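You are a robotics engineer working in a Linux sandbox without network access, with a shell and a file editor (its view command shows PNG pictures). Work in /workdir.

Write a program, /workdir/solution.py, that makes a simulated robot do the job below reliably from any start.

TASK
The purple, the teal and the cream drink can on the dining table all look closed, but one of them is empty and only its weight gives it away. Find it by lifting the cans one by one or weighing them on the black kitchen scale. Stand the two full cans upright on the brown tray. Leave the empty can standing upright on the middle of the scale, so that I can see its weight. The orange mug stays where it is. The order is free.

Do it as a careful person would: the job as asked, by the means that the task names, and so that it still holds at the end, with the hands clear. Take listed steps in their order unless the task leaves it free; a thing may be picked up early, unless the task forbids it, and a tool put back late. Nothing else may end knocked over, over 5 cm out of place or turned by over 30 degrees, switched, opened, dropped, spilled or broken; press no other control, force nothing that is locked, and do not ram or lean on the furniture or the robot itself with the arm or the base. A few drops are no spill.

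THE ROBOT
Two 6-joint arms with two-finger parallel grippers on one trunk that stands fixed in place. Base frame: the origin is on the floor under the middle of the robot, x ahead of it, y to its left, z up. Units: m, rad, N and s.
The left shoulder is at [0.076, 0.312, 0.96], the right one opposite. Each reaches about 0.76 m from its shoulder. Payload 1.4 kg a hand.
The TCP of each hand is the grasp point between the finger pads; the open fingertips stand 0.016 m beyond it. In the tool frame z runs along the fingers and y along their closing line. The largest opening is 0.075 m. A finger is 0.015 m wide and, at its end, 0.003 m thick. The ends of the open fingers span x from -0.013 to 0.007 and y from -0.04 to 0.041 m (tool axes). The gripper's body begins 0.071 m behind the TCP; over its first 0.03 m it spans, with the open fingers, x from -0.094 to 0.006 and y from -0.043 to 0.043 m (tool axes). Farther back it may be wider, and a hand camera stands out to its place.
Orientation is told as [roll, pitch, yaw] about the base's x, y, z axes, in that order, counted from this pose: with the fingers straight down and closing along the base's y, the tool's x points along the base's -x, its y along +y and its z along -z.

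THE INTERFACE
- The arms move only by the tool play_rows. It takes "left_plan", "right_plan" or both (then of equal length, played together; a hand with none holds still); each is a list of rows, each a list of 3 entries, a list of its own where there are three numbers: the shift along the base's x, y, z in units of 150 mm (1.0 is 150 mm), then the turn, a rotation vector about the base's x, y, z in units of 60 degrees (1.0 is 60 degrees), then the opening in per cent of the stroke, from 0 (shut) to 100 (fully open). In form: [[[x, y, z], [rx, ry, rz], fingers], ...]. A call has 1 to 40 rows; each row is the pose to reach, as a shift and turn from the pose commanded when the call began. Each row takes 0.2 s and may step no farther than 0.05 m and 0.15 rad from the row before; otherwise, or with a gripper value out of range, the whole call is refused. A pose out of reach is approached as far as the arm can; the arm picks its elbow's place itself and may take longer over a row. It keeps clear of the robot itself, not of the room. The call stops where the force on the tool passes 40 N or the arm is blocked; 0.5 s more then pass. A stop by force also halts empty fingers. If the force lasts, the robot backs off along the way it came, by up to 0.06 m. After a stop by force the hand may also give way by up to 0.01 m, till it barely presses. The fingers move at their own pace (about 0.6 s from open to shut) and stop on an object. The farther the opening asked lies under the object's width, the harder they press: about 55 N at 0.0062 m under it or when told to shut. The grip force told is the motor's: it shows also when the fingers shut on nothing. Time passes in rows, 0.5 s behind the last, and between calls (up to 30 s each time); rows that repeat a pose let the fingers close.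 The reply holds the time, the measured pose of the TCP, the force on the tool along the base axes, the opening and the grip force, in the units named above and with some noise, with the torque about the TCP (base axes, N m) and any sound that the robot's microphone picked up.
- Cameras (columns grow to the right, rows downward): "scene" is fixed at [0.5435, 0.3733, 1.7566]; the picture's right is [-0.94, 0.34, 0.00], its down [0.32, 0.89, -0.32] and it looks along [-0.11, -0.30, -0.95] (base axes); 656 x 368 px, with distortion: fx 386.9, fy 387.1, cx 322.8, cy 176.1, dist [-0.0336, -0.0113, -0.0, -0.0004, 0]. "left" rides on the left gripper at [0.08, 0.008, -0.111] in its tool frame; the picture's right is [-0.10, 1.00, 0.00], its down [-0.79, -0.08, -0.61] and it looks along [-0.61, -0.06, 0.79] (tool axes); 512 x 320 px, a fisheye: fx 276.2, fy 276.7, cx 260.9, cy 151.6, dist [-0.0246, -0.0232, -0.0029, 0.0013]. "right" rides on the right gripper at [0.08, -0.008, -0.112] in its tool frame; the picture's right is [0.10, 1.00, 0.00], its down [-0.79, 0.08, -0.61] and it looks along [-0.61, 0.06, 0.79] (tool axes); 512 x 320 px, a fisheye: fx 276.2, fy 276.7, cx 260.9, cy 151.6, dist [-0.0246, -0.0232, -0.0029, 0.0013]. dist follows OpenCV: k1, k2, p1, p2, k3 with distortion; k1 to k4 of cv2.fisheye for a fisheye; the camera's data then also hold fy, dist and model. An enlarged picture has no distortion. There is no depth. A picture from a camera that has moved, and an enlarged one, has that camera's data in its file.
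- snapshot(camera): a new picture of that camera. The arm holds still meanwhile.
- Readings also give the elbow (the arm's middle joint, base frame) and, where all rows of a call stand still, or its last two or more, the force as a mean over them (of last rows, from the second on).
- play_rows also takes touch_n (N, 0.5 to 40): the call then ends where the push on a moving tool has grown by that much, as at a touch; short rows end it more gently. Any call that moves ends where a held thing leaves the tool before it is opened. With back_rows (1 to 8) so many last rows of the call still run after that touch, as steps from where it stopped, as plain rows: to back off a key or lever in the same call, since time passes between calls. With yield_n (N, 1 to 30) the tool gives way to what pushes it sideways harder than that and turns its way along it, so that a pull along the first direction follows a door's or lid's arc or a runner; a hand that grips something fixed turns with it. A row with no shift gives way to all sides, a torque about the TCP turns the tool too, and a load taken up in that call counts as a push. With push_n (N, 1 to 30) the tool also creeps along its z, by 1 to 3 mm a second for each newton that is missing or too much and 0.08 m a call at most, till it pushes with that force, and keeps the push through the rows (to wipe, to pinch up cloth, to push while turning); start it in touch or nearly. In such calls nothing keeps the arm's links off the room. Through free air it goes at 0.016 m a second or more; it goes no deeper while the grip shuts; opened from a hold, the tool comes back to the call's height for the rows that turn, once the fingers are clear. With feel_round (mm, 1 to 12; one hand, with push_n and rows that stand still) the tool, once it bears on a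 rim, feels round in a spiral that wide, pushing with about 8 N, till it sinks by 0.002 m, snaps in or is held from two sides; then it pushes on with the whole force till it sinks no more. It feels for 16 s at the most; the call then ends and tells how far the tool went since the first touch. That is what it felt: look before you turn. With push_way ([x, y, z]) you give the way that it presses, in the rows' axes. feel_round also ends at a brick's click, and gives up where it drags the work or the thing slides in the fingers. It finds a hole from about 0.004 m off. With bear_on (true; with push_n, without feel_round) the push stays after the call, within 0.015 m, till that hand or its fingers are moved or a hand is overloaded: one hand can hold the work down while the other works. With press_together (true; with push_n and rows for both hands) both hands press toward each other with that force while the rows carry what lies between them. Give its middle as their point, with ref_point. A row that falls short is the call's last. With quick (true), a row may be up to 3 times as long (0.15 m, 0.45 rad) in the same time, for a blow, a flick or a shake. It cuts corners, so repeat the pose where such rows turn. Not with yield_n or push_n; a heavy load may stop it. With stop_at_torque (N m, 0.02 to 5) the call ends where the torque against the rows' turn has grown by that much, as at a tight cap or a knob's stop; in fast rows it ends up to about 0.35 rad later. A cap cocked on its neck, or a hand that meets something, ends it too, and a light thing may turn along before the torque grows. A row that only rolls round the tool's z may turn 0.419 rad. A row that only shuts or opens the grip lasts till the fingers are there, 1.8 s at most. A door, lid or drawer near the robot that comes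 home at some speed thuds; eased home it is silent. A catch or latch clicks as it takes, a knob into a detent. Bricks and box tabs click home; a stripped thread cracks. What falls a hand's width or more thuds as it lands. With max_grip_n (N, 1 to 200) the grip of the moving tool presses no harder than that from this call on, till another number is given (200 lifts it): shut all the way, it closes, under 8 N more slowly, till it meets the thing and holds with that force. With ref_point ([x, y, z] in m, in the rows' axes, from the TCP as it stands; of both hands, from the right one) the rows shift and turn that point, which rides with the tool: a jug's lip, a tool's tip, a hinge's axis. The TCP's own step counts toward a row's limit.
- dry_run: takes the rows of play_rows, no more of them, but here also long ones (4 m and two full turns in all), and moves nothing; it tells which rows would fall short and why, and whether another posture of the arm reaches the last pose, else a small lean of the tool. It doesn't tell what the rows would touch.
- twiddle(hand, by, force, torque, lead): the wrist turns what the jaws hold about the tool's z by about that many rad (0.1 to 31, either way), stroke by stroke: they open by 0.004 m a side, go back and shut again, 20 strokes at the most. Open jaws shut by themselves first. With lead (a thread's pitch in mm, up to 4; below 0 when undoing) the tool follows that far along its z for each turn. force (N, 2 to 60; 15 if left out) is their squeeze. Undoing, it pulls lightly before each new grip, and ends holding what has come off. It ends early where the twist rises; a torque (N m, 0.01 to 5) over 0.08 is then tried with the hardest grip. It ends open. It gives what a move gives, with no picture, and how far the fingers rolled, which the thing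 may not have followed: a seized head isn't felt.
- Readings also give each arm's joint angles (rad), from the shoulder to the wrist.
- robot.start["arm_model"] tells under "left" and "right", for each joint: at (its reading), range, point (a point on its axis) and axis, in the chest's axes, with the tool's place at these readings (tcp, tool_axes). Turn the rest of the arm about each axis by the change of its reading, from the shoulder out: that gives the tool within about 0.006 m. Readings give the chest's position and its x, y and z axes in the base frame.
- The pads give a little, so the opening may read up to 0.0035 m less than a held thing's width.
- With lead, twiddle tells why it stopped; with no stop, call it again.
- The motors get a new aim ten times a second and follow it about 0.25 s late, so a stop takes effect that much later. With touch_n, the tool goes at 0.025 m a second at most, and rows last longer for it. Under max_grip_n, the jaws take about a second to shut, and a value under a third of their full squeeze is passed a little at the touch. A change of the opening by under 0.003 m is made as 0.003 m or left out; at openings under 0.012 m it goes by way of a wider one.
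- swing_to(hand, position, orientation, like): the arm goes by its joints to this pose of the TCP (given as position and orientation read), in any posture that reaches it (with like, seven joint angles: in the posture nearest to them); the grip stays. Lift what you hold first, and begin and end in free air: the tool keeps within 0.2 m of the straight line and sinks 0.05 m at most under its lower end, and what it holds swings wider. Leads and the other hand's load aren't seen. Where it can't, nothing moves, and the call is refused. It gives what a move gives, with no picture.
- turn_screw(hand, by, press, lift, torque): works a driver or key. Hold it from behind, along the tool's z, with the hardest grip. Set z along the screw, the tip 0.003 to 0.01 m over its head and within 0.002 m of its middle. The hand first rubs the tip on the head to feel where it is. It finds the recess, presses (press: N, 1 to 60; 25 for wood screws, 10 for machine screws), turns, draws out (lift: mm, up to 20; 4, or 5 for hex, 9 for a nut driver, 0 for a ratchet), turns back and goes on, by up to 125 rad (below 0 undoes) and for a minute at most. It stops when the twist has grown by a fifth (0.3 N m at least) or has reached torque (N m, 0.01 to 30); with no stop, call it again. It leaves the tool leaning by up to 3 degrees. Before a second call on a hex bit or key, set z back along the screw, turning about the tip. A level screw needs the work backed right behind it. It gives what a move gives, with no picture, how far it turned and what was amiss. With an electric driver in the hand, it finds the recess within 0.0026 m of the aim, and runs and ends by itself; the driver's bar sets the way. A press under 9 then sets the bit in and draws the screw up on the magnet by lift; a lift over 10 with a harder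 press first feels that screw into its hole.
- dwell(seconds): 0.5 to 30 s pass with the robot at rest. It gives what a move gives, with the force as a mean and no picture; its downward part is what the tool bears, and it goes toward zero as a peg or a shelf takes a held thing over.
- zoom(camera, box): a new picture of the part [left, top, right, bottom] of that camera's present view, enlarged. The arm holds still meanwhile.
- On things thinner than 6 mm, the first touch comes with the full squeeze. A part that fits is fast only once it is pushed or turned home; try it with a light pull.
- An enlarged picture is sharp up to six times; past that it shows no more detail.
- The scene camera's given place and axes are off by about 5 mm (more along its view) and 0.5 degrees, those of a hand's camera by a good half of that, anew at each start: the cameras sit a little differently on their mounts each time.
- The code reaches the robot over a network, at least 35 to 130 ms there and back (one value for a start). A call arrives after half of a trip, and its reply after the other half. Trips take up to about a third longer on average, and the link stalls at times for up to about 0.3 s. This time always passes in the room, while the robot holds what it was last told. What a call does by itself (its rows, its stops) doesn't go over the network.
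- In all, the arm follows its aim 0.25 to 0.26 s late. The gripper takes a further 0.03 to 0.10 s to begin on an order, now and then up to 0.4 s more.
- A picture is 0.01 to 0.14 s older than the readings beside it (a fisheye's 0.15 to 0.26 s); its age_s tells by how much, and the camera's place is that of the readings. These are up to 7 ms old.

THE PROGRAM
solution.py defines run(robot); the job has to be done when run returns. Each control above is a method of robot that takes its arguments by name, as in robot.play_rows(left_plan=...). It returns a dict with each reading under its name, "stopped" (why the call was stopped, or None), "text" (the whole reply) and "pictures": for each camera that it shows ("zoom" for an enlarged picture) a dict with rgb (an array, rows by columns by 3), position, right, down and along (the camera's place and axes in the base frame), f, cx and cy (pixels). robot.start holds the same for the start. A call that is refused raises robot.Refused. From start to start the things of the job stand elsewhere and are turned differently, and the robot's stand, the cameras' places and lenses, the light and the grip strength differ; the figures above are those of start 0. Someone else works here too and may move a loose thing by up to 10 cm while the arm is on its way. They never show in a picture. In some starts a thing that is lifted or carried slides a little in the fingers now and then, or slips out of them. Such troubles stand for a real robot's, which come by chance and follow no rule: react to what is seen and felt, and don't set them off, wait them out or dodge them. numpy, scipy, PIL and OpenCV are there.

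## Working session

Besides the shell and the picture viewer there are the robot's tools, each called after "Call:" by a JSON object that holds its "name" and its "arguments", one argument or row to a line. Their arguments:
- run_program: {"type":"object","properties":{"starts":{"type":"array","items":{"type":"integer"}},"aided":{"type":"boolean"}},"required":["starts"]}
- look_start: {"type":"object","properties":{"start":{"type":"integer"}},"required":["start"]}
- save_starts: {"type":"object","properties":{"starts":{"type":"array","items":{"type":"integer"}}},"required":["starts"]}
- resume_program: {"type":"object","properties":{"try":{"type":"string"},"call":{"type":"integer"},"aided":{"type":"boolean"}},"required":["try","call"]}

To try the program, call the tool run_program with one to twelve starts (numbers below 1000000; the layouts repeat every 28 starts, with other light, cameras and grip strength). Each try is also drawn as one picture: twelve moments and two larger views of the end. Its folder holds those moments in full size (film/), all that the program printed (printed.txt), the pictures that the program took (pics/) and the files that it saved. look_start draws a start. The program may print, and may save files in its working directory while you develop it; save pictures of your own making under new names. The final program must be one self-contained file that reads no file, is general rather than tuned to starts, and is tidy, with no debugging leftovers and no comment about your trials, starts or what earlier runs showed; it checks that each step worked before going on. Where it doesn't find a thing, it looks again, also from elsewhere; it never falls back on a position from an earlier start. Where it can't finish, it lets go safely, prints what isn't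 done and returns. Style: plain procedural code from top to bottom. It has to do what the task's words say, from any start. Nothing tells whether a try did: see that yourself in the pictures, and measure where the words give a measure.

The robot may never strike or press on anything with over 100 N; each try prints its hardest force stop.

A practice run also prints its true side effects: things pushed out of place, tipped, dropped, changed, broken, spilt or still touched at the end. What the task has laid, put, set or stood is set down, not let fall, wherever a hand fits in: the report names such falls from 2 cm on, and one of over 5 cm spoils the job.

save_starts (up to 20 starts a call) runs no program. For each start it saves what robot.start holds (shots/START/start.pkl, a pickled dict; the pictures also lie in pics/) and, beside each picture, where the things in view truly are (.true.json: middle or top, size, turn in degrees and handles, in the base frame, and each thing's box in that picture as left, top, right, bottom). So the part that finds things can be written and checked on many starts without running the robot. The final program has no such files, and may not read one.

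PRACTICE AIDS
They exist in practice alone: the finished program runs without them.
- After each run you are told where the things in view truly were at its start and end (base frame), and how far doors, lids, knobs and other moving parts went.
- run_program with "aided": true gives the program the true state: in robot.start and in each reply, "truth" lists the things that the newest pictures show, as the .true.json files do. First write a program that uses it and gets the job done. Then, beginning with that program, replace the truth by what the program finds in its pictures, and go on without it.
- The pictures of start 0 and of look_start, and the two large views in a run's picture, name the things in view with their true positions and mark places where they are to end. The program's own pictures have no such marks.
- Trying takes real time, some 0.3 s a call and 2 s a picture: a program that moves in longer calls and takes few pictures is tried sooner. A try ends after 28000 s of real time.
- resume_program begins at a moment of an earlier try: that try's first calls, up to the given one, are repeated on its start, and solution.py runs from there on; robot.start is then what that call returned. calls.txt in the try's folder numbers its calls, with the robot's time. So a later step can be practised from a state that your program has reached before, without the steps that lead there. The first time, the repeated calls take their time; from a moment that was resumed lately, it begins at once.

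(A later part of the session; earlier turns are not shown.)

```bash
cd /workdir && sed -n 1,420p main.py
```

```text
"""Find the empty drink can, stand it on the scale, and stand the two full cans on the tray."""
import itertools
from types import SimpleNamespace as Record

import cv2
import numpy as np
from scipy.spatial import ConvexHull
from scipy.spatial.transform import Rotation

UP = np.array([0., 0., 1.])

# Sizes of the things (m)
TABLE = .747
CAN_R, CAN_H, BODY_H, LID_R, MUG_R = .033, .122, .105, .0273, .037
TRAY_HALF, TRAY_RIM, TRAY_FLOOR, TRAY_WALL = np.array([.12, .07]), .022, .008, .008
SCALE_HALF, SCALE_TOP = np.array([.11, .085]), .018
DISPLAY_HALF, DISPLAY_AT, PAN_AT = np.array([.013, .03]), .086, -.018
BUTTON_R, BUTTON_BESIDE = .009, .055

# The arms (m, rad)
SIDE = {'left': 1, 'right': -1}
UPPER_ARM, FOREARM, FOREARM_BEND, WRIST_LINK = .264, .2522, .24, .074
WRIST, STROKE = np.array([-.044, 0, -.166]), .075
TRUNK_FRONT, TRUNK_TOP = .15, .93
STIFFNESS = np.array([80, 80, 80, 10, 10, 10])
STICTION = np.radians([.15, .55, .45, .35, .25, .15])
ERROR_SPREAD = np.r_[np.radians([.6, 1.2, .8, 1.5, 1.3, 2.5]), .011, .011, .008]
LOOK_NOISE = np.array([.002, .002, .002, .008, .008, .008])
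HAND_BALLS = np.array([  # x, y, z in tool axes, and radius
    [-.003, .040, .008, .009], [-.010, .048, -.022, .014], [-.020, .052, -.058, .020],
    [-.003, -.040, .008, .009], [-.010, -.048, -.022, .014], [-.020, -.052, -.058, .020],
    [-.020, 0, -.090, .030], [-.044, 0, -.130, .035], [-.044, 0, -.190, .045],
    [.040, 0, -.115, .012], [.087, 0, -.120, .018]])

# Handling (m, rad, N)
GRIP_HEIGHT, OVERSHOOT = .09, .004
SOFT_TOUCH, LIGHT_GRIP, FIRM_GRIP = 7, 13, 25
CARRY_HEIGHT = TABLE + .042
CLEAR_HEIGHT = TABLE + .24
WORK_MIDDLE, WORK_HALF = np.array([.56, .02, TABLE]), np.array([.34, .38])
TILTS = np.radians(np.arange(25, 76, 5))
SWERVES = np.radians(np.arange(-60, 61, 10))
LEAST_LEEWAY, AMPLE_LEEWAY = .010, .030
HEAVY = 1.8
MOST_ROUNDS, MOST_SETBACKS = 20, 6


# ---------------------------------------------------------------- geometry

def turn(vector):
    return Rotation.from_rotvec(vector).as_matrix()


def turn_between(new, old):
    return Rotation.from_matrix(new @ np.linalg.inv(old)).as_rotvec()


def level(angle):
    return np.stack([np.cos(angle), np.sin(angle), np.zeros_like(angle)], -1)


def apart(a, b):
    return np.linalg.norm((np.asarray(a) - b)[..., :2], axis=-1)


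def at_height(point, height):
    return np.array([point[0], point[1], height])


def hand_axes(yaw, tilt):
    """Tool axes, as columns, of a hand that faces yaw and is tilted forward from straight down."""
    yaw, tilt = np.broadcast_arrays(np.asarray(yaw, float), np.asarray(tilt, float))
    sin, cos = np.sin(tilt)[..., None], np.cos(tilt)[..., None]
    return np.stack([-cos * level(yaw) - sin * UP, level(yaw + np.pi / 2), sin * level(yaw) - cos * UP], -1)


def box_axes(box):
    return level(np.array([box.yaw, box.yaw + np.pi / 2]))


def inset(box, points):
    """How far the points lie inside the outline of the tray or the scale."""
    return (box.half - np.abs((points - box.centre) @ box_axes(box).T)).min(-1)


def arc_outline(centre, radius, angles):
    """Outlines are rows of a point and the line's direction there."""
    return np.hstack([centre + radius * level(angles), level(angles + np.pi / 2)])


def ring_outline(centre, radius, count=120):
    return arc_outline(centre, radius, np.linspace(0, 2 * np.pi, count, endpoint=False))


def box_sides(centre, yaw, half, corner=.014, step=.005):
    axes, sides = level(np.array([yaw, yaw + np.pi / 2])), []
    for k, side in itertools.product((0, 1), (-1, 1)):
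        points = centre + np.arange(corner - half[k], half[k] - corner + 1e-6, step)[:, None] * axes[k]
        sides.append(np.hstack([points + side * half[1 - k] * axes[1 - k], 0 * points + axes[k]]))
    return sides


def box_outline(centre, yaw, half, corner=.014, step=.005):
    return np.vstack(box_sides(centre, yaw, half, corner, step))


def top_outline(foot):
    return np.vstack([ring_outline(foot + CAN_H * UP, LID_R, 82), ring_outline(foot + BODY_H * UP, CAN_R, 82)])


def can_outline(foot, eye):
    """The rim, the rings and the two flanks of a standing can, as they show from the eye. From above, no flanks."""
    top = foot + CAN_H * UP
    bearing = np.arctan2(*(eye - top)[1::-1])
    graze = np.arccos(CAN_R / max(apart(eye, top), CAN_R))
    if apart(eye, top) < .2 * (eye - top)[2]:
        return top_outline(foot)
    parts = [ring_outline(top, LID_R, 40)]
    for depth, radius, count in ((.0085, .0297, 10), (.017, CAN_R, 20), (.106, CAN_R, 14)):
        parts.append(arc_outline(top - depth * UP, radius, bearing + np.linspace(-.85, .85, count) * graze))
    depth = np.r_[np.linspace(.006, .015, 4), np.linspace(.018, .105, 36)][:, None]
    slope = .42 * (depth < .017)
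    for out in level(bearing + np.array([-graze, graze])):
        parts.append(np.hstack([top + (CAN_R - (.017 - depth) * slope) * out - depth * UP, UP - slope * out]))
    return np.vstack(parts)


def rim_outline(box):
    return box_outline(box.centre, box.yaw, box.half - .002)


def outline_of(feet, boxes, eye):
    return np.vstack([can_outline(foot, eye) for foot in feet] + [rim_outline(box) for box in boxes])


# ---------------------------------------------------------------- pictures

def project(camera, points):
    offset = np.asarray(points, float) - camera['position']
    x, y, z = offset @ camera['right'], offset @ camera['down'], offset @ camera['along']
    k = camera.get('dist')
    if camera.get('model') == 'fisheye':
        radius = np.maximum(np.hypot(x, y), 1e-9)
        angle = np.minimum(np.arctan2(radius, z), 1.4)
        gain = angle * np.polyval([k[3], k[2], k[1], k[0], 1], angle ** 2) / radius
    else:
        gain = 1 / np.maximum(z, 1e-3)
        if k is not None:
            gain = gain * np.polyval([k[4], k[1], k[0], 1], np.minimum((x * x + y * y) * gain ** 2, 1.6))
    return np.stack([camera['cx'] + camera['f'] * x * gain,
                     camera['cy'] + camera.get('fy', camera['f']) * y * gain], -1)


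def in_view(camera, pixels):
    return ((pixels > 2) & (pixels < np.array(camera['rgb'].shape[1::-1]) - 3)).all(-1)


def camera_axes(camera):
    return np.stack([camera['right'], camera['down'], camera['along']], -1)


def displaced(camera, motion, pivot):
    """The camera after a shift (motion[:3]) and a turn about the pivot (motion[3:])."""
    rotation = turn(motion[3:6])
    right, down, along = (rotation @ camera_axes(camera)).T
    position = pivot + rotation @ (camera['position'] - pivot) + motion[:3]
    return dict(camera, position=position, right=right, down=down, along=along)


def sample(image, pixels):
    grid = np.asarray(pixels, np.float32).reshape(-1, pixels.shape[-2], 2)
    return cv2.remap(image, grid, None, cv2.INTER_LINEAR).reshape(pixels.shape[:-1] + image.shape[2:])


def edges_of(rgb):
    """Per pixel: the squared colour gradient, and its direction as a vector of twice the angle."""
    lab = cv2.cvtColor(rgb.astype(np.float32) / 255, cv2.COLOR_RGB2Lab) * np.float32([1, 2, 2])
    lab = cv2.GaussianBlur(lab, (0, 0), .8)
    gx, gy = cv2.Sobel(lab, -1, 1, 0) / 8, cv2.Sobel(lab, -1, 0, 1) / 8
    xx, yy, xy = (gx * gx).sum(-1), (gy * gy).sum(-1), (gx * gy).sum(-1)
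    return np.dstack([xx + yy, xx - yy, 2 * xy])


def directions(edges, faint=4):
    return edges[..., 1:] / (edges[..., :1] + faint)


def doubled(normals):
    return np.stack([normals[:, 0] ** 2 - normals[:, 1] ** 2, 2 * normals[:, 0] * normals[:, 1]], -1)


def trace(camera, outline):
    """Pixels and normals of an outline in the picture."""
    pixels = project(camera, outline[:, :3])
    along = project(camera, outline[:, :3] + 1e-4 * outline[:, 3:]) - pixels
    along /= np.maximum(np.linalg.norm(along, axis=-1, keepdims=True), 1e-12)
    return pixels, along[:, ::-1] * [-1, 1]


def support(camera, edges, outline):
    """The share of an outline that edges in the picture bear out."""
    pixels, normals = trace(camera, outline)
    total = (directions(sample(edges, pixels)) * doubled(normals)).sum()
    return total / max(in_view(camera, pixels).sum(), .5 * len(pixels))


def snap_to_edges(edges, curve, values, spread, reaches):
    """Adjust the values until curve(values) lies on edges, searching so many pixels to each side."""
    values = np.array(values, float)
    for reach in reaches:
        pixels, normals = curve(values)
        offsets = np.arange(-reach, reach + .01, .5)
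        found = sample(edges, pixels[:, None] + offsets[None, :, None] * normals[:, None])
        across = np.maximum((found[..., 1:] * doubled(normals)[:, None]).sum(-1), 0)
        peak = (across >= np.roll(across, 1, 1)) & (across > np.roll(across, -1, 1))
        merit = peak * across / (found[..., 0] + 4) * (1 + np.log1p(across / 9) / 4) * np.exp(-(offsets / reach) ** 2)
        row, best = np.arange(len(pixels)), merit[:, 1:-1].argmax(1) + 1
        before, on, after = (np.sqrt(across[row, best + k]) for k in (-1, 0, 1))
        gaps = offsets[best] + np.clip((after - before) / np.maximum(2 * on - before - after, 1e-6), -1, 1) / 4
        slopes = np.stack([((curve(values + 1e-3 * nudge)[0] - pixels) * normals).sum(-1) / 1e-3
                           for nudge in np.diag(spread)], -1)
        step = np.zeros(len(values))
        for _ in range(4):
            weight = merit[row, best] / (1 + ((gaps - slopes @ step) / (reach / 4 + .2)) ** 2) / 4
            step = np.linalg.solve(slopes.T @ (weight[:, None] * slopes) + np.eye(len(values)),
                                   slopes.T @ (weight * gaps) - values / spread)
        values += step * spread
    return values


def top_view(camera, centre, half, pixel, yaw=0.):
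    """A level patch of the room, redrawn as from straight above, and the place of each pixel."""
    ahead, left = np.meshgrid(np.arange(-half[0], half[0], pixel), np.arange(-half[1], half[1], pixel))
    places = centre + ahead[..., None] * level(yaw) + left[..., None] * level(yaw + np.pi / 2)
    pixels = project(camera, places).astype(np.float32)
    return cv2.remap(camera['rgb'], pixels, None, cv2.INTER_CUBIC, borderMode=cv2.BORDER_REPLICATE), places


def match(field, outline, pixel):
    """For each pixel of a top view, how well a level outline fits when centred there."""
    radius = int(np.abs(outline[:, :2]).max() / pixel) + 2
    stencil = np.zeros((2 * radius + 1, 2 * radius + 1, 2), np.float32)
    column, row = np.round(outline[:, :2].T / pixel).astype(int) + radius
    np.add.at(stencil, (row, column), -doubled(outline[:, 3:]) / len(outline))
    return sum(cv2.filter2D(field[..., k], -1, stencil[..., k], borderType=cv2.BORDER_CONSTANT) for k in (0, 1))


def search_cans(camera, centre, half):
    """Standing cans within a level patch, best first, as (support, foot)."""
    view, places = top_view(camera, centre + CAN_H * UP, np.add(half, CAN_R), .0015)
    fit = match(directions(edges_of(view)), ring_outline(0 * UP, LID_R - .0005), .0015)
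    edges = edges_of(camera['rgb'])
    peaks = (fit == cv2.dilate(fit, np.ones((5, 5)))) & (fit > .3) & (np.abs(places - centre)[..., :2] < half).all(-1)

    def outline(foot):
        return can_outline(foot, camera['position'])

    def refined(foot):
        shift = snap_to_edges(edges, lambda shift: trace(camera, outline(foot + np.r_[shift, 0])),
                              [0, 0], np.array([.003, .003]), (3, 2, 2))
        return foot + np.r_[shift, 0]

    def best_apart(feet, distance):
        kept = []
        rated = [(support(camera, edges, outline(foot)), foot) for foot in feet]
        for score, foot in sorted(rated, key=lambda item: -item[0]):
            if all(apart(foot, other) > distance for _, other in kept):
                kept.append((score, foot))
        return kept

    return best_apart([refined(foot) for _, foot in best_apart(places[peaks] - CAN_H * UP, .003)[:30]], 1.8 * CAN_R)


def is_mug(camera, foot):
    """Whether the round thing there has the mug's wide rim rather than a can's lid."""
    field = directions(edges_of(top_view(camera, foot + CAN_H * UP, (.055, .055), .001)[0]), faint=40)
    rim, lid = (match(field, ring_outline(0 * UP, radius), .001).max() for radius in (MUG_R, LID_R - .0005))
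    return rim > lid + .1


def search_boxes(camera, centre, half, box_half):
    """Rectangles of that size, plain inside, within a level patch, best first."""
    view, places = top_view(camera, centre, np.add(half, box_half[0]), .002)
    field = directions(edges_of(view))
    clutter = np.maximum(cv2.blur(np.linalg.norm(field, axis=-1), (60, 60)) - .5, 0)
    field = cv2.GaussianBlur(field, (0, 0), 1.)
    yaws = np.radians(np.arange(0, 180, 3))
    fits = np.dstack([match(field, box_outline(0 * UP, yaw, box_half - .002, step=.002), .002) for yaw in yaws])
    fit = fits.max(-1) - 2 * clutter
    peaks = (fit == cv2.dilate(fit, np.ones((21, 21)))) & (fit > .5)
    boxes = [Record(score=score, centre=place, yaw=yaw, half=box_half)
             for score, place, yaw in zip(fit[peaks], places[peaks], yaws[fits[peaks].argmax(-1)])]
    return sorted(boxes, key=lambda box: -box.score)[:4]


def snap_box(camera, edges, box):
    """The box, shifted and turned a little so that its rim lies on edges."""
    def moved(change):
        return Record(centre=box.centre + np.r_[change[:2], 0], yaw=box.yaw + change[2], half=box.half)

    return moved(snap_to_edges(edges, lambda change: trace(camera, rim_outline(moved(change))),
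                               [0, 0, 0], np.array([.004, .004, .05]), (6, 4, 3, 2)))


def as_tray(camera, guess):
    """The tray, if a close picture shows all four sides of its rim there; else None."""
    edges = edges_of(camera['rgb'])
    tray = snap_box(camera, edges, guess)
    weakest_side = min(support(camera, edges, side) for side in box_sides(tray.centre, tray.yaw, tray.half - .002))
    return tray if weakest_side > .4 else None


def as_scale(camera, guess):
    """The scale, its first axis toward the display, if a close picture shows display and button there; else None."""
    box = snap_box(camera, edges_of(camera['rgb']), guess)
    frame = box_outline(0 * UP, 0., DISPLAY_HALF, corner=.002, step=.001)
    panel = np.vstack([frame, ring_outline(np.array([0, BUTTON_BESIDE, 0]), BUTTON_R, len(frame))])
    fits = []
    for yaw in (box.yaw, box.yaw + np.pi):
        view, places = top_view(camera, box.centre + DISPLAY_AT * level(yaw), (.022, .072), .0007, yaw)
        fit = match(cv2.GaussianBlur(directions(edges_of(view)), (0, 0), 1.), panel, .0007)
        fit *= apart(places, places.mean((0, 1))) < .009
        fits.append((fit.max(), yaw, places.reshape(-1, 3)[fit.argmax()] - DISPLAY_AT * level(yaw)))
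    best, yaw, centre = max(fits, key=lambda item: item[0])
    return Record(centre=centre, yaw=yaw, half=box.half) if best > .33 else None


def align_view(camera, edges, pivot, feet, boxes):
    """The motion of a hand camera about the pivot under which cans and boxes fit its picture, and how well."""
    outline = outline_of(feet, boxes, camera['position'])
    middle = outline[:, :3].mean(0)
    view = (middle - camera['position']) / np.linalg.norm(middle - camera['position'])
    side = np.cross(view, UP) / np.linalg.norm(view[:2])
    field = cv2.GaussianBlur(directions(edges), (0, 0), .8)
    shifts = np.array(list(itertools.product(np.arange(-56., 57, 2), repeat=2)))
    guesses, results = [], []
    for nearer, roll, dip in itertools.product(np.arange(-.024, .025, .008), (-.07, 0, .07), (-.06, 0, .06)):
        guess = displaced(camera, np.r_[nearer * view, roll * view + dip * side], middle)
        pixels, normals = trace(guess, outline)
        fit = (sample(field, pixels + shifts[:, None]) * doubled(normals)).sum((1, 2))
        guesses.append((fit.max(), guess, shifts[fit.argmax()]))
    for _, guess, shift in sorted(guesses, key=lambda item: -item[0])[:6]:
        axes, eye = camera_axes(guess)[:, :2], guess['position']
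        swung = [project(displaced(guess, np.r_[0, 0, 0, 1e-3 * axis], eye), middle) for axis in axes.T]
        angles = np.linalg.solve((swung - project(guess, middle)).T / 1e-3, shift)
        rotation = turn_between(turn(axes @ angles) @ camera_axes(guess), camera_axes(camera))
        motion = np.r_[eye - pivot - turn(rotation) @ (camera['position'] - pivot), rotation]
        results.append(refine_view(camera, edges, pivot, feet, boxes, motion, (5, 4, 3, 2, 2)))
    return max(results, key=lambda item: item[1])


def refine_view(camera, edges, pivot, feet, boxes, motion, reaches):
    """The same, starting from a motion that is nearly right."""
    def seen(motion):
        moved = displaced(camera, motion, pivot)
        return moved, outline_of(feet, boxes, moved['position'])

    motion = snap_to_edges(edges, lambda motion: trace(*seen(motion)), motion, np.repeat([.015, .07], 3), reaches)
    moved, outline = seen(motion)
    return motion, support(moved, edges, outline)


# ---------------------------------------------------------------- the arms

def arm_base(hand):
    return np.array([.06, .3 * SIDE[hand], .96])


def bearing_of(hand, points):
    offset = points - arm_base(hand)
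    return np.arctan2(offset[..., 1], offset[..., 0])


def posture(hand, position, axes):
    """For hand poses: how small joint turns move the hand, and how far (m) the arm is from its limits."""
    wrist, fingers = position + axes @ WRIST, axes[..., 2]
    bearing = bearing_of(hand, wrist)
    out, side = level(bearing), level(bearing + np.pi / 2)
    pitch = np.arctan2((fingers * out).sum(-1), -fingers[..., 2])
    link = np.sin(pitch)[..., None] * out - np.cos(pitch)[..., None] * UP
    shoulder, knuckle = arm_base(hand) + .02 * out, wrist - WRIST_LINK * link
    ahead, above = ((knuckle - shoulder) * out).sum(-1), (knuckle - shoulder)[..., 2]
    span = np.hypot(ahead, above)
    opening = np.arccos(np.clip((UPPER_ARM ** 2 + span ** 2 - FOREARM ** 2) / (2 * UPPER_ARM * span), -1, 1))
    lean = np.arctan2(ahead, above) - opening
    elbow = shoulder + UPPER_ARM * (np.sin(lean)[..., None] * out + np.cos(lean)[..., None] * UP)
    rise = np.arctan2((knuckle - elbow)[..., 2], ((knuckle - elbow) * out).sum(-1))
    bend = np.pi / 2 - pitch + rise - FOREARM_BEND
    leeway = np.min([UPPER_ARM + FOREARM - span, span - .10, .2 * (1.536 - np.abs(bend)), .2 * (lean + 1.3),
                     .2 * (.9 - np.abs((fingers * side).sum(-1))), apart(wrist, arm_base(hand)) - .10], 0)
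    joints = [(arm_base(hand), UP + 0 * out), (shoulder, side), (elbow, side), (knuckle, side),
              (wrist, np.cross(side, link)), (wrist, fingers)]
    effects = [np.concatenate([np.cross(axis, position - point), axis], -1) for point, axis in joints]
    return np.stack(effects, -1), leeway


def read_pose(reading, hand):
    axes = Rotation.from_euler('xyz', reading[hand + '_orientation']).as_matrix() @ hand_axes(0, 0)
    return np.array(reading[hand + '_position']), axes


def error_map(job, hand, position, axes):
    """How joint offsets and a shift of the base displace the hand from the pose that the motors read."""
    effect = posture(hand, position, axes)[0]
    effect[..., :3, :] -= posture(hand, *read_pose(job.robot.start, hand))[0][:3]
    return np.concatenate([effect, np.broadcast_to(np.eye(6, 3), effect.shape[:-1] + (3,))], -1)


def misplacement(job, hand, position, axes):
    return error_map(job, hand, position, axes) @ job.arms[hand].errors


def calibrate(arm):
    """Estimate the arm's errors from all that its camera has measured so far."""
    effects = np.vstack([effect / LOOK_NOISE[:, None] * ERROR_SPREAD for effect, _ in arm.looks])
    measured = np.concatenate([motion / LOOK_NOISE for _, motion in arm.looks])
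    arm.errors = ERROR_SPREAD * np.linalg.solve(effects.T @ effects + np.eye(len(ERROR_SPREAD)), effects.T @ measured)


def true_pose(job, hand):
```

```bash
cd /workdir && sed -n 420,800p main.py
```

```text
def true_pose(job, hand):
    position, axes = read_pose(job.reading, hand)
    error = misplacement(job, hand, position, axes)
    return position + error[:3], turn(error[3:]) @ axes


def play(job, hand, steps, **options):
    """Play rows of shift and turn (m, rad). A stop is a setback."""
    arm = job.arms[hand]
    rows = [[list(step[:3] / .15), list(step[3:] / (np.pi / 3)), arm.opening] for step in steps]
    job.reading = job.robot.play_rows(**{hand + '_plan': rows}, **options)
    stop = job.reading['stopped'] or ''
    if arm.grip and has_lost_can(job, hand):
        arm.grip, arm.load = None, 0.
        raise RuntimeError('the can slipped out of the fingers')
    if stop:
        raise RuntimeError(f'the {hand} arm {stop}')


def lead(arm, effects, steps, load):
    """What to add to each step so that the soft, sticking joints really make it, while the load changes."""
    changes = np.diff(steps, axis=0, prepend=steps[:1])
    lags = []
    for effect, change, weight in zip(effects, changes, np.linspace(arm.load, load, len(steps))):
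        arm.heading = np.clip(arm.heading + np.linalg.pinv(effect) @ change / .003, -1, 1)
        lags.append(effect @ (STICTION * arm.heading + effect[2] * weight / STIFFNESS))
    arm.load = load
    return np.array(lags) - lags[0]


def move(job, hand, poses, pace=.03, load=None, **options):
    """Take the hand through the given true poses, by so much a row. With load, that is what it bears at the end."""
    arm = job.arms[hand]
    origin, origin_axes = read_pose(job.reading, hand)
    steps = [np.zeros(6)]
    for position, axes in poses:
        error = misplacement(job, hand, position, axes)
        error = misplacement(job, hand, position - error[:3], turn(-error[3:]) @ axes)
        goal = np.r_[position - error[:3] - origin, turn_between(turn(-error[3:]) @ axes, origin_axes)]
        change = goal - steps[-1]
        count = int(max(np.linalg.norm(change[:3]) / pace, np.linalg.norm(change[3:]) / .1)) + 1
        steps += list(np.linspace(steps[-1], goal, (count if load is None else max(count, 5)) + 1)[1:])
    steps = np.array(steps[:41])
    effects = posture(hand, origin + steps[:, :3], turn(steps[:, 3:]) @ origin_axes)[0]
    play(job, hand, (steps + lead(arm, effects, steps, arm.load if load is None else load))[1:], **options)


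def settle(job, hand, position, axes, pace=.02):
    """Move to a pose, and make up for what is left undone."""
    for _ in range(3):
        move(job, hand, [(position, axes)], pace)
        job.note('carried', hand, true_pose(job, hand)[0] - position)
        if np.linalg.norm(true_pose(job, hand)[0] - position) < .004:
            break


def creep(job, hand, position, axes):
    """Move slowly near the cans, and stop at a push that the joints' friction can't account for."""
    effect = posture(hand, position, axes)[0]
    friction = np.linalg.norm(np.abs(np.linalg.pinv(effect.T)[:3]) @ (STICTION * STIFFNESS))
    move(job, hand, [(position, axes)], .005, touch_n=float(np.clip(2.2 * friction, 15, 40)))


def set_fingers(job, hand, opening, squeeze=FIRM_GRIP):
    job.arms[hand].opening, job.arms[hand].squeeze = opening, squeeze
    play(job, hand, [np.zeros(6)] * 4, max_grip_n=squeeze)


def is_gripping(job, hand):
    width, force = job.reading[hand + '_grip_width'], job.reading[hand + '_gripper_force']
    return width > 1.4 * LID_R and force > job.arms[hand].squeeze / 4


def has_lost_can(job, hand):
    """Fingers that go slack at a can's width may still have it between them, so those are read a second time."""
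    if 'left the tool' in (job.reading['stopped'] or ''):
        return True
    if not is_gripping(job, hand) and job.reading[hand + '_grip_width'] > 1.9 * CAN_R:
        job.reading = job.robot.dwell(seconds=1.5)
    return not is_gripping(job, hand)


def drawn_in(hand, bearing):
    return at_height(arm_base(hand) + .29 * level(bearing), TABLE + .28), hand_axes(bearing, .35)


def swing(job, hand, bearing):
    """Draw the empty hand in, high over the table, and swing it to that bearing."""
    job.arms[hand].parked = False
    start = bearing_of(hand, true_pose(job, hand)[0])
    move(job, hand, [drawn_in(hand, start)])
    move(job, hand, [drawn_in(hand, b) for b in np.linspace(start, bearing, int(abs(bearing - start) / .28) + 2)[1:]])


def park(job, hand):
    """Put the arm out to its side, where it hides nothing from the scene camera."""
    if not job.arms[hand].parked:
        swing(job, hand, .95 * SIDE[hand])
        job.arms[hand].parked = True


# ---------------------------------------------------------------- looking

def zoom_on(job, centre, half, pixel):
    """An enlarged scene picture of a box-shaped piece of the room, with pixels of about that size (m)."""
    scene = job.robot.start['pictures']['scene']
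    pixels = project(scene, centre + np.array(list(itertools.product((-1, 1), repeat=3))) * half)
    size = np.array(scene['rgb'].shape[1::-1])
    low = np.clip(pixels.min(0), 0, size - 40)
    high = np.clip(pixels.max(0), low + 40, size)
    camera = job.robot.zoom(camera='scene', box=[int(v) for v in (*low, *high)])['pictures']['zoom']
    gain = min(1., np.linalg.norm(centre - camera['position']) / camera['f'] / pixel)
    return dict(camera, rgb=cv2.resize(camera['rgb'], None, fx=gain, fy=gain, interpolation=cv2.INTER_AREA),
                f=camera['f'] * gain, cx=(camera['cx'] + .5) * gain - .5, cy=(camera['cy'] + .5) * gain - .5)


def floor_at(job, point):
    if job.tray and inset(job.tray, point) > 0:
        return TABLE + TRAY_FLOOR
    return TABLE + SCALE_TOP if job.scale and inset(job.scale, point) > 0 else TABLE


def on_floor(job, camera, foot):
    """Slide a can that was seen at a guessed height along its line of sight, onto what it stands on."""
    sight = foot + CAN_H * UP - camera['position']
    return foot + sight * (floor_at(job, foot) - foot[2]) / sight[2]


def find_box(job, camera, is_close, old, half, height, confirm):
    """The scale or the tray, if the picture shows it for the first time or at a new place; else None."""
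    patch = (at_height(WORK_MIDDLE, height), WORK_HALF) if old is None else (old.centre, (.11, .11))
    stays = 0 if old is None else support(camera, edges_of(camera['rgb']), rim_outline(old))
    for guess in search_boxes(camera, *patch, half):
        job.note('box', guess, stays)
        if guess.score < stays + .15 or (old and apart(guess.centre, old.centre) < .01):
            break
        box = confirm(camera if is_close else zoom_on(job, guess.centre, [.13, .13, 0], .0008), guess)
        job.note('confirm', box)
        if box:
            return box
    return None


def find_scale_and_tray(job, camera, is_close=False):
    """Note where the picture shows the scale and the tray. Tells whether one was found at a new place."""
    scale = find_box(job, camera, is_close, job.scale, SCALE_HALF, TABLE + SCALE_TOP, as_scale)
    tray = find_box(job, camera, is_close, job.tray, TRAY_HALF, TABLE + TRAY_RIM, as_tray)
    job.scale, job.tray = scale or job.scale, tray or job.tray
    return bool(scale or tray)


def check_can(job, foot):
    """The foot of a can that stands about there, from a close scene picture; None if there is none."""
    camera = zoom_on(job, foot + CAN_H / 2 * UP, [.07, .07, .06], .0013)
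    for score, found in search_cans(camera, foot, (.025, .025))[:1]:
        score = (score + support(camera, edges_of(camera['rgb']), top_outline(found))) / 2
        job.note('can', 0, score, foot)
        if score > .6 and not is_mug(camera, found):
            return found
    return None


def likely_cans(job, camera, least):
    found = search_cans(camera, WORK_MIDDLE, WORK_HALF)[:6]
    return [on_floor(job, camera, foot) for score, foot in found if score > least]


def add_cans(job, feet, guesses, sure=False):
    """Add further standing cans to the list of feet: those guesses that are sure or that a closer look bears out."""
    for guess in guesses:
        if len(feet) < len(job.cans) and all(apart(guess, other) > 1.6 * CAN_R for other in feet):
            foot = check_can(job, at_height(guess, floor_at(job, guess)))
            if foot is not None or sure:
                feet.append(guess if foot is None else foot)


def hand_picture(job, hand):
    """A picture from the hand, with the camera put where it is believed to be truly."""
    camera = job.robot.snapshot(camera=hand)['pictures'][hand]
    position, axes = read_pose(job.reading, hand)
    return displaced(camera, misplacement(job, hand, position, axes), position)


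def overlook(job, hand, bearing, feet):
    """A picture of the table from the raised hand, lined up with the things already found."""
    swing(job, hand, bearing)
    move(job, hand, [(drawn_in(hand, bearing)[0], hand_axes(bearing, 0))])
    camera, pivot = hand_picture(job, hand), true_pose(job, hand)[0]
    park(job, hand)
    boxes = [box for box in (job.tray, job.scale) if box]
    if feet or boxes:
        camera = displaced(camera, align_view(camera, edges_of(camera['rgb']), pivot, feet, boxes)[0], pivot)
    return camera


def views(job, feet):
    """The whole scene picture. Then, for looking again, closer ones of parts of it, and some from the hands."""
    yield job.robot.snapshot(camera='scene')['pictures']['scene'], False
    for signs in itertools.product((-1, 1), repeat=2):
        yield zoom_on(job, WORK_MIDDLE + np.r_[.4 * WORK_HALF * signs, .06], np.r_[.6 * WORK_HALF, .06], .0013), False
    for inward, hand in itertools.product((.3, 0), SIDE):
        yield overlook(job, hand, bearing_of(hand, WORK_MIDDLE) - inward * SIDE[hand], feet), True


def survey(job):
    """With the arms parked, find the scale, the tray and all three cans."""
    feet = []
    for k, (camera, from_hand) in enumerate(views(job, feet)):
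        if k == 0 or not (job.tray and job.scale):
            find_scale_and_tray(job, camera, from_hand)
        add_cans(job, feet, [can.foot for can in job.cans if k == 0 and can.foot is not None])
        add_cans(job, feet, likely_cans(job, camera, .65 if from_hand else .35), sure=from_hand)
        if job.tray and job.scale and len(feet) == len(job.cans):
            break
    else:
        raise RuntimeError(f'only {len(feet)} of the cans were found standing' if job.tray and job.scale else
                           'the scale and the tray were not both found')
    if job.cans[0].foot is None:
        feet.sort(key=lambda foot: -foot[1])
    else:
        known = np.array([can.foot for can in job.cans])
        feet = min(itertools.permutations(feet), key=lambda order: np.sqrt(apart(order, known)).sum())
    for can, foot in zip(job.cans, feet):
        can.doubted = can.doubted and apart(foot, can.foot) < .01
        can.foot = foot
    job.table_points += feet
    for box, signs in itertools.product((job.tray, job.scale), itertools.product((-1, 1), repeat=2)):
        job.table_points.append(box.centre + (box.half - .03) * signs @ box_axes(box))


def glance(job, carried):
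    """While a can is carried: whether the scale, the tray or another can is seen to have been moved."""
    camera = job.robot.snapshot(camera='scene')['pictures']['scene']
    changed = find_scale_and_tray(job, camera)
    edges = edges_of(camera['rgb'])
    for can in job.cans:
        if can is not carried and support(camera, edges, can_outline(can.foot, camera['position'])) < .4:
            feet = other_feet(job, can)
            add_cans(job, feet, likely_cans(job, camera, .55))
            if len(feet) == len(job.cans) and .01 < apart(feet[-1], can.foot) < .12:
                can.foot, changed = feet[-1], True
    return changed


def sight_can(job, hand, can):
    """Measure a standing can with the hand camera, which also calibrates the arm. Gives the can's foot."""
    arm = job.arms[hand]
    camera = hand_picture(job, hand)
    edges, pivot = edges_of(camera['rgb']), true_pose(job, hand)[0]
    motion, score = align_view(camera, edges, pivot, [can.foot], [])
    job.note('sight', hand, score, motion)
    unsure = score < .65 or np.linalg.norm(motion[:3]) > .015
    if score < .5 or (unsure and not can.doubted and check_can(job, can.foot) is None):
        can.doubted = True
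        raise RuntimeError('the can is not where it was seen')
    feet, boxes = [other.foot for other in job.cans], [job.tray, job.scale]
    motion, _ = refine_view(camera, edges, pivot, feet, boxes, motion, (12, 10, 8, 6, 5, 4, 3, 2))
    close, score = refine_view(camera, edges, pivot, [can.foot], [], motion, (3, 2, 2))
    grip = can.foot + GRIP_HEIGHT * UP
    in_hand = true_pose(job, hand)[1].T @ turn(-close[3:]) @ (grip - pivot - close[:3])
    effect = error_map(job, hand, *read_pose(job.reading, hand))
    arm.looks.append((effect, effect @ arm.errors + motion))
    calibrate(arm)
    position, axes = true_pose(job, hand)
    job.note('sighted', hand, score, motion, close, position + axes @ in_hand - grip, arm.errors)
    return position + axes @ in_hand - GRIP_HEIGHT * UP


def label_views(job, hand, grip, slides):
    """The contrast on the near side of the held can, unrolled, if it has slid down by each of these lengths."""
    camera = hand_picture(job, hand)
    position, axes = true_pose(job, hand)
    foot, up = position + axes @ grip.foot, axes @ grip.up
    side = np.cross(up, camera['position'] - foot)
    side /= np.linalg.norm(side)
    angle, height = np.linspace(-.8, .8, 45)[:, None], np.arange(.02, CAN_H, .001)[:, None, None]
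    radius = CAN_R - .42 * np.maximum(height - BODY_H, 0)
    surface = foot + height * up + radius * (np.cos(angle) * np.cross(side, up) + np.sin(angle) * side)
    pixels = project(camera, surface - np.reshape(slides, (-1, 1, 1, 1)) * up)
    shade = sample(cv2.GaussianBlur(np.sqrt(camera['rgb'].max(-1), dtype=np.float32), (0, 0), 1.2), pixels)
    shade[~in_view(camera, pixels)] = np.nan
    views = np.nan_to_num(np.tanh(2 * np.stack(np.gradient(shade, axis=(1, 2)), -1))).reshape(len(slides), -1)
    return views / np.maximum(np.linalg.norm(views, axis=1, keepdims=True), 1e-6)


def follow_slide(job, hand, grip):
    """Measure how far the can has slid in the fingers since the last look, and allow for it."""
    slides = np.arange(-.003, .025, .001)
    views = label_views(job, hand, grip, slides)
    likeness = views @ grip.label
    job.note('slide', slides[likeness.argmax()], likeness.max())
    if likeness.max() > .3:
        grip.foot = grip.foot - slides[likeness.argmax()] * grip.up
        grip.label = views[likeness.argmax()]


def read_display(job):
    """How many digits the scale shows before its unit, or None if that can't be made out."""
    scale = job.scale
    centre = scale.centre + DISPLAY_AT * level(scale.yaw)
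    camera = zoom_on(job, centre, [.045, .045, 0], .0004)
    view, places = top_view(camera, centre, DISPLAY_HALF + .01, .0005, scale.yaw)
    frame = box_outline(0 * UP, 0., DISPLAY_HALF, corner=.002, step=.0005)
    fit = match(cv2.GaussianBlur(directions(edges_of(view)), (0, 0), 1.5), frame, .0005)
    view, _ = top_view(camera, places.reshape(-1, 3)[fit.argmax()], DISPLAY_HALF - .0015, .0003, scale.yaw)
    grey = cv2.GaussianBlur(cv2.cvtColor(view, cv2.COLOR_RGB2GRAY), (0, 0), 1.).astype(np.float32)
    ink = cv2.morphologyEx(grey, cv2.MORPH_BLACKHAT, np.ones((15, 15)))
    _, _, blots, _ = cv2.connectedComponentsWithStats(np.uint8(ink > .5 * np.percentile(ink, 97)))
    glyphs = (blots[1:, cv2.CC_STAT_WIDTH] > .007 / .0003).sum()
    job.note('reading', view, ink, fit.max(), glyphs)
    return glyphs - 1 if fit.max() > .4 and 2 <= glyphs <= 4 else None


# ---------------------------------------------------------------- planning

def can_gap(points, feet):
    """The least distance from points to the cans with those feet."""
    gaps = [np.full(points.shape[:-1], 1.)]
    for foot in feet:
        beside, above = apart(points, foot) - CAN_R, points[..., 2] - foot[2] - CAN_H
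        gaps.append(np.hypot(np.maximum(beside, 0), np.maximum(above, 0)) + np.minimum(np.maximum(beside, above), 0))
    return np.min(gaps, 0)


def other_feet(job, can):
    return [other.foot for other in job.cans if other is not can]


def leeway(job, hand, position, axes, others):
    """For hand poses: the least of the arm's room to its limits and the hand's to cans, table and trunk."""
    position = position + 0 * axes[..., 0]
    axes = axes + 0 * position[..., None]
    error = misplacement(job, hand, position, axes)
    reach = posture(hand, position - error[..., :3], axes - np.cross(error[..., 3:, None], axes, axis=-2))[1]
    balls = position[..., None, :] + HAND_BALLS[:, :3] @ np.swapaxes(axes, -1, -2)
    floor = TABLE + TRAY_RIM * (np.maximum(inset(job.tray, balls), inset(job.scale, balls)) > -.03)
    trunk = np.maximum(balls[..., 0] - TRUNK_FRONT, balls[..., 2] - TRUNK_TOP)
    room = np.min([can_gap(balls, others), balls[..., 2] - floor, trunk], 0) - HAND_BALLS[:, 3]
    return np.minimum(reach, room.min(-1)) - .004


def way_in(grip, axes):
    """The hand's places on its way to a grip: high above, two for looking, and the grip itself."""
    fingers = axes[..., 2]
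    far = grip - .09 * fingers + .015 * UP
    high = far + np.maximum(CLEAR_HEIGHT - far[..., 2:], 0) * UP
    return [high, far, grip - .055 * fingers, grip + 0 * fingers]


def rate_grips(job, hand, feet, others):
    """For cans at those feet and for each tilt: the merit of the best grip, and its yaw."""
    grips = np.asarray(feet)[:, None, None] + GRIP_HEIGHT * UP
    yaws = bearing_of(hand, grips) + SWERVES + 0 * TILTS[:, None]
    axes = hand_axes(yaws, TILTS[:, None])
    places = way_in(grips, axes) + [grips + .04 * UP]
    room = np.min([leeway(job, hand, place, axes, others) for place in places], 0)
    merit = np.minimum(room, AMPLE_LEEWAY) - .003 * SWERVES ** 2 - .004 * (TILTS[:, None] - .75) ** 2
    return merit.max(-1), np.take_along_axis(yaws, merit.argmax(-1)[..., None], -1)[..., 0]


def tray_spots(job, others):
    """Places on the tray and the room around them. A first can leaves room on its near side for a second."""
    offsets = np.array(list(itertools.product(np.arange(-.075, .0751, .005), (-.02, -.01, 0, .01, .02))))
    spots = at_height(job.tray.centre, TABLE + TRAY_FLOOR) + offsets @ box_axes(job.tray)
    room = np.minimum(inset(job.tray, spots) - TRAY_WALL, can_gap(spots, others)) - CAN_R
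    if not any(inset(job.tray, foot) > 0 for foot in others):
        pairs = np.minimum(apart(spots[:, None], spots) - 2 * CAN_R, room)
        room = np.minimum(room, np.where(spots[:, :1] > spots[:, 0], pairs, -1).max(1))
    return spots[room > .002], room[room > .002]


def scale_middle(job):
    return job.scale.centre + PAN_AT * level(job.scale.yaw)


def scale_spots(job, others):
    """The middle of the scale, as long as no other can stands on it."""
    count = int(all(inset(job.scale, foot) < 0 for foot in others))
    return np.tile(scale_middle(job), (count, 1)), np.full(count, AMPLE_LEEWAY)
```

```bash
cd /workdir && sed -n 800,1200p main.py
```

```text
def over_table(job, points):
    """How far the points lie within the part of the table top that things were seen to stand on."""
    sides = ConvexHull(np.array(job.table_points)[:, :2]).equations
    return -(points[..., :2] @ sides[:, :2].T + sides[:, 2]).max(-1)


def table_spots(job, others):
    spots = np.array(list(itertools.product(np.arange(.3, .6, .02), np.arange(-.3, .3, .02), [TABLE])))
    room = np.min([can_gap(spots, others), -inset(job.tray, spots), -inset(job.scale, spots)], 0) - CAN_R
    room = np.minimum(room, over_table(job, spots) + .02)
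    return spots[room > .012], room[room > .012]


def weakest(a, b):
    """The lesser of two merits, with the other one to settle a tie."""
    return np.minimum(a, b) + .05 * np.minimum(np.maximum(a, b), AMPLE_LEEWAY)


def plan_to_spots(job, can, spots, room, hands, tilt):
    """The best way to stand the can on one of the spots. A tilt is given when the can is already held."""
    others = other_feet(job, can)
    plans = [Record(merit=-1)]
    for hand in hands if len(spots) else ():
        here, yaws = rate_grips(job, hand, [can.foot], others)
        if tilt is not None:
            here = np.where(TILTS == tilt, AMPLE_LEEWAY, -1)
        there, end_yaws = rate_grips(job, hand, spots, others)
        merit = weakest(here, weakest(there, room[:, None]))
        k, j = np.unravel_index(merit.argmax(), merit.shape)
        plans.append(Record(can=can, hand=hand, tilt=TILTS[j], yaw=yaws[0, j], spot=spots[k], end_yaw=end_yaws[k, j],
                            merit=merit[k, j]))
    return max(plans, key=lambda plan: plan.merit)


def plan_move(job, can, hands=tuple(SIDE), tilt=None):
    """The best move for a can: to its goal, else to a place on the table from which it can go on later."""
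    others = other_feet(job, can)
    spots, room = (tray_spots if goal_of(job, can) == 'tray' else scale_spots)(job, others)
    plan = plan_to_spots(job, can, spots, room, hands, tilt)
    if plan.merit > LEAST_LEEWAY:
        return plan
    halts, halt_room = table_spots(job, others)
    must_leave = tilt is not None or floor_at(job, can.foot) > TABLE
    onward = np.full(len(halts), 0. if must_leave else -1.)
    for hand in SIDE if len(spots) and len(halts) else ():
        there = np.minimum(rate_grips(job, hand, spots, others)[0], room[:, None]).max(0)
        onward = np.maximum(onward, np.minimum(rate_grips(job, hand, halts, others)[0], there).max(1))
    detour = plan_to_spots(job, can, halts, np.minimum(halt_room, onward) - .01 * apart(halts, can.foot), hands, tilt)
    if plan.merit > max(detour.merit - LEAST_LEEWAY, 0) or (detour.merit < 0 and not must_leave):
        return plan
    return detour


def plan_route(job, hand, start, end, tilt, others):
    """A way for the held can, as rows of x, y and yaw, low over flat ground and round the other cans."""
    middle = (start + end) / 2
    bends = middle + list(itertools.product(np.arange(-.2, .21, .025), np.arange(-.2, .21, .025), (0, -.4, .4)))
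    share = np.linspace(0, 1, 9)[:, None, None]
    routes = np.concatenate([start + share * (bends - start), bends + share[1:] * (end - bends)]).swapaxes(0, 1)
    feet = routes * [1, 1, 0] + CARRY_HEIGHT * UP
    room = np.minimum(leeway(job, hand, feet + GRIP_HEIGHT * UP, hand_axes(routes[..., 2], tilt), others),
                      can_gap(feet, others) - CAN_R)
    room = np.minimum(room, over_table(job, feet) + AMPLE_LEEWAY)[:, 1:-1]
    over_rim = np.minimum(np.abs(inset(job.tray, feet)), np.abs(inset(job.scale, feet)))[:, 1:] < CAN_R
    length = (np.linalg.norm(np.diff(routes, axis=1) * [1, 1, .1], axis=-1) * (1 + 2 * over_rim)).sum(1)
    merit = np.minimum(room.min(1), .04) + .3 * np.minimum(room, .05).mean(1) - .04 * length
    return routes[merit.argmax()], room[merit.argmax()].min()


# ---------------------------------------------------------------- handling

def approach(job, plan):
    """Bring the open hand to where its camera gets a first look at the can."""
    axes = hand_axes(plan.yaw, plan.tilt)
    high, far, _, _ = way_in(plan.can.foot + GRIP_HEIGHT * UP, axes)
    swing(job, plan.hand, bearing_of(plan.hand, high))
    move(job, plan.hand, [(high, axes)])
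    creep(job, plan.hand, far, axes)


def take_up(job, plan):
    """Come up to the can under the hand camera's eye, and lift it. Only a full can bears a firm grip."""
    hand, can = plan.hand, plan.can
    approach(job, plan)
    foot = sight_can(job, hand, can)
    first, plan = plan, plan_move(job, can, [hand])
    job.note('replan', plan.merit, getattr(plan, 'tilt', 0), getattr(plan, 'yaw', 0))
    if plan.merit < 0:
        raise RuntimeError(f'the {hand} arm has too little room for this can')
    if abs(plan.tilt - first.tilt) > .1 or abs(plan.yaw - first.yaw) > .2:
        withdraw(job, hand)
        approach(job, plan)
        foot = sight_can(job, hand, can)
    axes = hand_axes(plan.yaw, plan.tilt)
    settle(job, hand, way_in(foot + GRIP_HEIGHT * UP, axes)[2], axes)
    foot = sight_can(job, hand, can)
    for back in (.035, 0):
        creep(job, hand, foot + GRIP_HEIGHT * UP - back * axes[:, 2], axes)
    job.note('at grip', hand, true_pose(job, hand)[0] - foot - GRIP_HEIGHT * UP)
    for squeeze in (SOFT_TOUCH, LIGHT_GRIP):
        set_fingers(job, hand, 0, squeeze)
    if not is_gripping(job, hand):
        raise RuntimeError('the fingers shut on nothing')
    position, reached = true_pose(job, hand)
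    grip = Record(can=can, origin=foot, yaw=plan.yaw, tilt=plan.tilt,
                  foot=reached.T @ (foot - position), up=reached.T @ UP)
    grip.label = label_views(job, hand, grip, [0])[0]
    job.arms[hand].grip = grip
    can.felt.append(heft(job, hand, axes))
    if heaviness(can) > .5:
        set_fingers(job, hand, 0, FIRM_GRIP)


def heft(job, hand, axes):
    """Lift the can and feel its weight (N), by how far the soft joints give under it."""
    arm, start = job.arms[hand], true_pose(job, hand)[0]
    for height, load in ((.022, HEAVY), (.036, None)):
        move(job, hand, [(start + height * UP, axes)], .006, load)
        position, reached = true_pose(job, hand)
        effect = posture(hand, *read_pose(job.reading, hand))[0]
        short = np.linalg.solve(effect, np.r_[start + height * UP - position, turn_between(axes, reached)])
        give = effect[2] / STIFFNESS / STICTION
        arm.load += short / STICTION @ give / (give @ give)
        job.note('heft', hand, job.reading, position - start, arm.load)
    weight, arm.load = arm.load, np.clip(arm.load, 0, 4.5)
    return weight


def carry(job, hand, spot, yaw):
    """Carry the can to above the spot, minding that it stays in the fingers."""
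    grip = job.arms[hand].grip
    position, axes = true_pose(job, hand)
    start = np.r_[(position + axes @ grip.foot)[:2], np.arctan2(-axes[0, 1], axes[1, 1])]
    route, room = plan_route(job, hand, start, np.r_[spot[:2], yaw], grip.tilt, other_feet(job, grip.can))
    job.note('route', route, room)
    height = CARRY_HEIGHT if room > .003 else TABLE + CAN_H + .07
    for k, stretch in enumerate((route[:1], route[1:6], route[6:11], route[11:])):
        if k > 0:
            follow_slide(job, hand, grip)
        frames = hand_axes(stretch[:, 2], grip.tilt)
        places = [at_height(place, height) for place in stretch] - frames @ grip.foot
        move(job, hand, list(zip(places, frames)), .015)
        grip.can.foot = at_height(stretch[-1], TABLE)
        job.note('carried', hand, true_pose(job, hand)[0] + true_pose(job, hand)[1] @ grip.foot - at_height(stretch[-1], height))


def touch_down(job, hand, spot, axes):
    """Lower the can in small steps till it sinks no more, and hand its weight over. Tells whether it stands."""
    arm = job.arms[hand]
    follow_slide(job, hand, arm.grip)
    place = spot - axes @ arm.grip.foot + OVERSHOOT * np.cross(UP, axes[:, 1])
    move(job, hand, [(place + .022 * UP, axes)], .01)
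    settle(job, hand, place + .012 * UP, axes, .004)
    heights = [true_pose(job, hand)[0][2]]
    while len(heights) < 5 or heights[-5] - heights[-1] > .004:
        if heights[-1] < place[2] - .025:
            return False
        move(job, hand, [(at_height(place, heights[-1] - .005), axes)], .003)
        heights.append(true_pose(job, hand)[0][2])
    job.note('touch', hand, (np.array(heights) - place[2]) * 1e3, true_pose(job, hand)[0] - place)
    softness = (posture(hand, place, axes)[0][2] ** 2 / STIFFNESS).sum()
    arm.load -= 4 * .005 / softness
    move(job, hand, [true_pose(job, hand)], load=0)
    arm.grip.can.foot = spot
    return True


def set_down(job, hand, spot, axes):
    """Stand the can on the spot or, if nothing bears it there, back where it came from. Only then let go."""
    grip = job.arms[hand].grip
    if not touch_down(job, hand, spot, axes):
        carry(job, hand, grip.origin, grip.yaw)
        if not touch_down(job, hand, grip.origin, hand_axes(grip.yaw, grip.tilt)):
            raise RuntimeError('nothing was felt under the can')
    job.arms[hand].grip = None
    set_fingers(job, hand, 100)
    withdraw(job, hand)


def withdraw(job, hand):
    """Rise clear of the cans with the open hand, drawing back as far as leaves the most room."""
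    position, axes = true_pose(job, hand)
    back = np.cross(UP, axes[:, 1]) * np.array([.04, .02, .06, 0, .08, .1])[:, None]
    ends = at_height(position, max(CLEAR_HEIGHT, position[2])) + back
    others = [can.foot for can in job.cans if apart(can.foot, position) > CAN_R]
    room = leeway(job, hand, np.linspace(position, ends, 7)[1:], axes, others).min(0)
    end = ends[np.minimum(room, LEAST_LEEWAY).argmax()]
    move(job, hand, [(position + .4 * (end - position), axes)], .005)
    move(job, hand, [(end, axes)], .015)


def get_off(job, hand):
    """With the can lost: halt the closing fingers, rise straight up off it, and only then open them wide."""
    set_fingers(job, hand, min(100, 100 * (job.reading[hand + '_grip_width'] + .01) / STROKE))
    position, axes = true_pose(job, hand)
    move(job, hand, [(at_height(position, max(position[2] + .01, CLEAR_HEIGHT - .04)), axes)], .01)
    set_fingers(job, hand, 100)


def deliver(job, hand):
    """Stand the held can where it belongs, or else on the table, planning anew if something is moved meanwhile."""
    grip = job.arms[hand].grip
    glance(job, grip.can)
    for _ in range(3):
        plan = plan_move(job, grip.can, [hand], grip.tilt)
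        job.note('spot', plan.spot, plan.merit, grip.can.felt)
        carry(job, hand, plan.spot, plan.end_yaw)
        if not glance(job, grip.can):
            break
    set_down(job, hand, plan.spot, hand_axes(plan.end_yaw, plan.tilt))


def clear_hand(job, hand):
    """Put down what the hand still holds, get it out from among the things, and park it."""
    if job.arms[hand].grip:
        deliver(job, hand)
    if job.arms[hand].opening < 100:
        get_off(job, hand)
    if true_pose(job, hand)[0][2] < CLEAR_HEIGHT - .03:
        withdraw(job, hand)
    park(job, hand)


def let_go_safely(job, hand):
    """The last resort: stand a held can down right where it is."""
    if job.arms[hand].grip:
        position, axes = true_pose(job, hand)
        foot = position + axes @ job.arms[hand].grip.foot
        set_down(job, hand, at_height(foot, floor_at(job, foot)), axes)
    clear_hand(job, hand)


# ---------------------------------------------------------------- the job

def heaviness(can):
    """Above 0 for a can that seems full, below 0 for one that seems empty, 0 for one not yet weighed."""
    felt = np.mean(can.felt) - HEAVY if can.felt else 0
    return felt + (3 * np.mean([1 if digits > 2 else -1 for digits in can.shown]) if can.shown else 0)


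def goal_of(job, can):
    """'scale' for the can that is most likely the empty one, else 'tray'."""
    weighed = any(other.felt for other in job.cans)
    return 'scale' if weighed and can is min(job.cans, key=heaviness) else 'tray'


def in_place(job, can):
    if goal_of(job, can) == 'tray':
        return inset(job.tray, can.foot) > CAN_R + .003
    return apart(can.foot, scale_middle(job)) < .015


def next_move(job):
    """The first move with enough room. A can on the tray is shifted if it leaves too little for the second."""
    plans = [plan_move(job, can) for can in job.undone]
    ranks = [min(plan.merit, LEAST_LEEWAY) - .001 * k for k, plan in enumerate(plans)]
    on_tray = [can for can in job.cans if goal_of(job, can) == 'tray' and in_place(job, can)]
    if len(on_tray) == 1:
        plans.append(plan_move(job, on_tray[0]))
        ranks.append(min(plans[-1].merit, 1.5 * LEAST_LEEWAY) - .008)
    job.note('plans', [(p.hand, str(p.spot[2]), p.tilt, p.yaw, p.merit) for p in plans if p.merit > -1])
    plan = plans[np.argmax(ranks)]
    if plan.merit < 0:
        raise RuntimeError('no arm has room for the next move')
    return plan


def work_round(job):
    """Look the table over, read the scale, and move one can on unless all are in place."""
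    for hand in SIDE:
        clear_hand(job, hand)
    survey(job)
    on_scale = [can for can in job.cans if inset(job.scale, can.foot) > 0]
    if len(on_scale) == 1 and inset(job.scale, on_scale[0].foot) > CAN_R:
        digits = read_display(job)
        if digits:
            on_scale[0].shown.append(digits)
    job.undone = [can for can in job.cans if not in_place(job, can)]
    if job.undone:
        plan = next_move(job)
        take_up(job, plan)
        deliver(job, plan.hand)


def give_up(job):
    for hand in SIDE:
        try:
            let_go_safely(job, hand)
        except (RuntimeError, job.robot.Refused) as setback:
            print('Setback:', setback)
    goals = [goal_of(job, can) for can in job.undone]
    if not any(can.felt for can in job.cans):
        print('Not done: no can has been weighed or put in its place.')
        return
    if 'scale' in goals:
        print('Not done: the empty can was not seen standing on the middle of the scale.')
    if 'tray' in goals:
        print(f"Not done: {goals.count('tray')} of the full cans not seen standing on the tray.")


def run(robot):
    cans = [Record(foot=None, felt=[], shown=[], doubted=False) for _ in range(3)]
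    arms = {hand: Record(opening=100, squeeze=0, grip=None, load=0., heading=0, parked=False,
                         looks=[], errors=0 * ERROR_SPREAD) for hand in SIDE}
    job = Record(robot=robot, reading=robot.start, arms=arms, cans=cans, undone=cans, tray=None, scale=None,
                 table_points=[], note=getattr(robot, 'note'))
    setbacks = 0
    for _ in range(MOST_ROUNDS):
        try:
            work_round(job)
            setbacks = 0
        except (RuntimeError, robot.Refused) as setback:
            print('Setback:', str(setback)[:100])
            job.note('setback', str(setback))
            setbacks += 1
        if not job.undone:
            print('Done: the full cans stand on the tray and the empty one on the scale.')
            return
        if setbacks == MOST_SETBACKS:
            break
    give_up(job)
```

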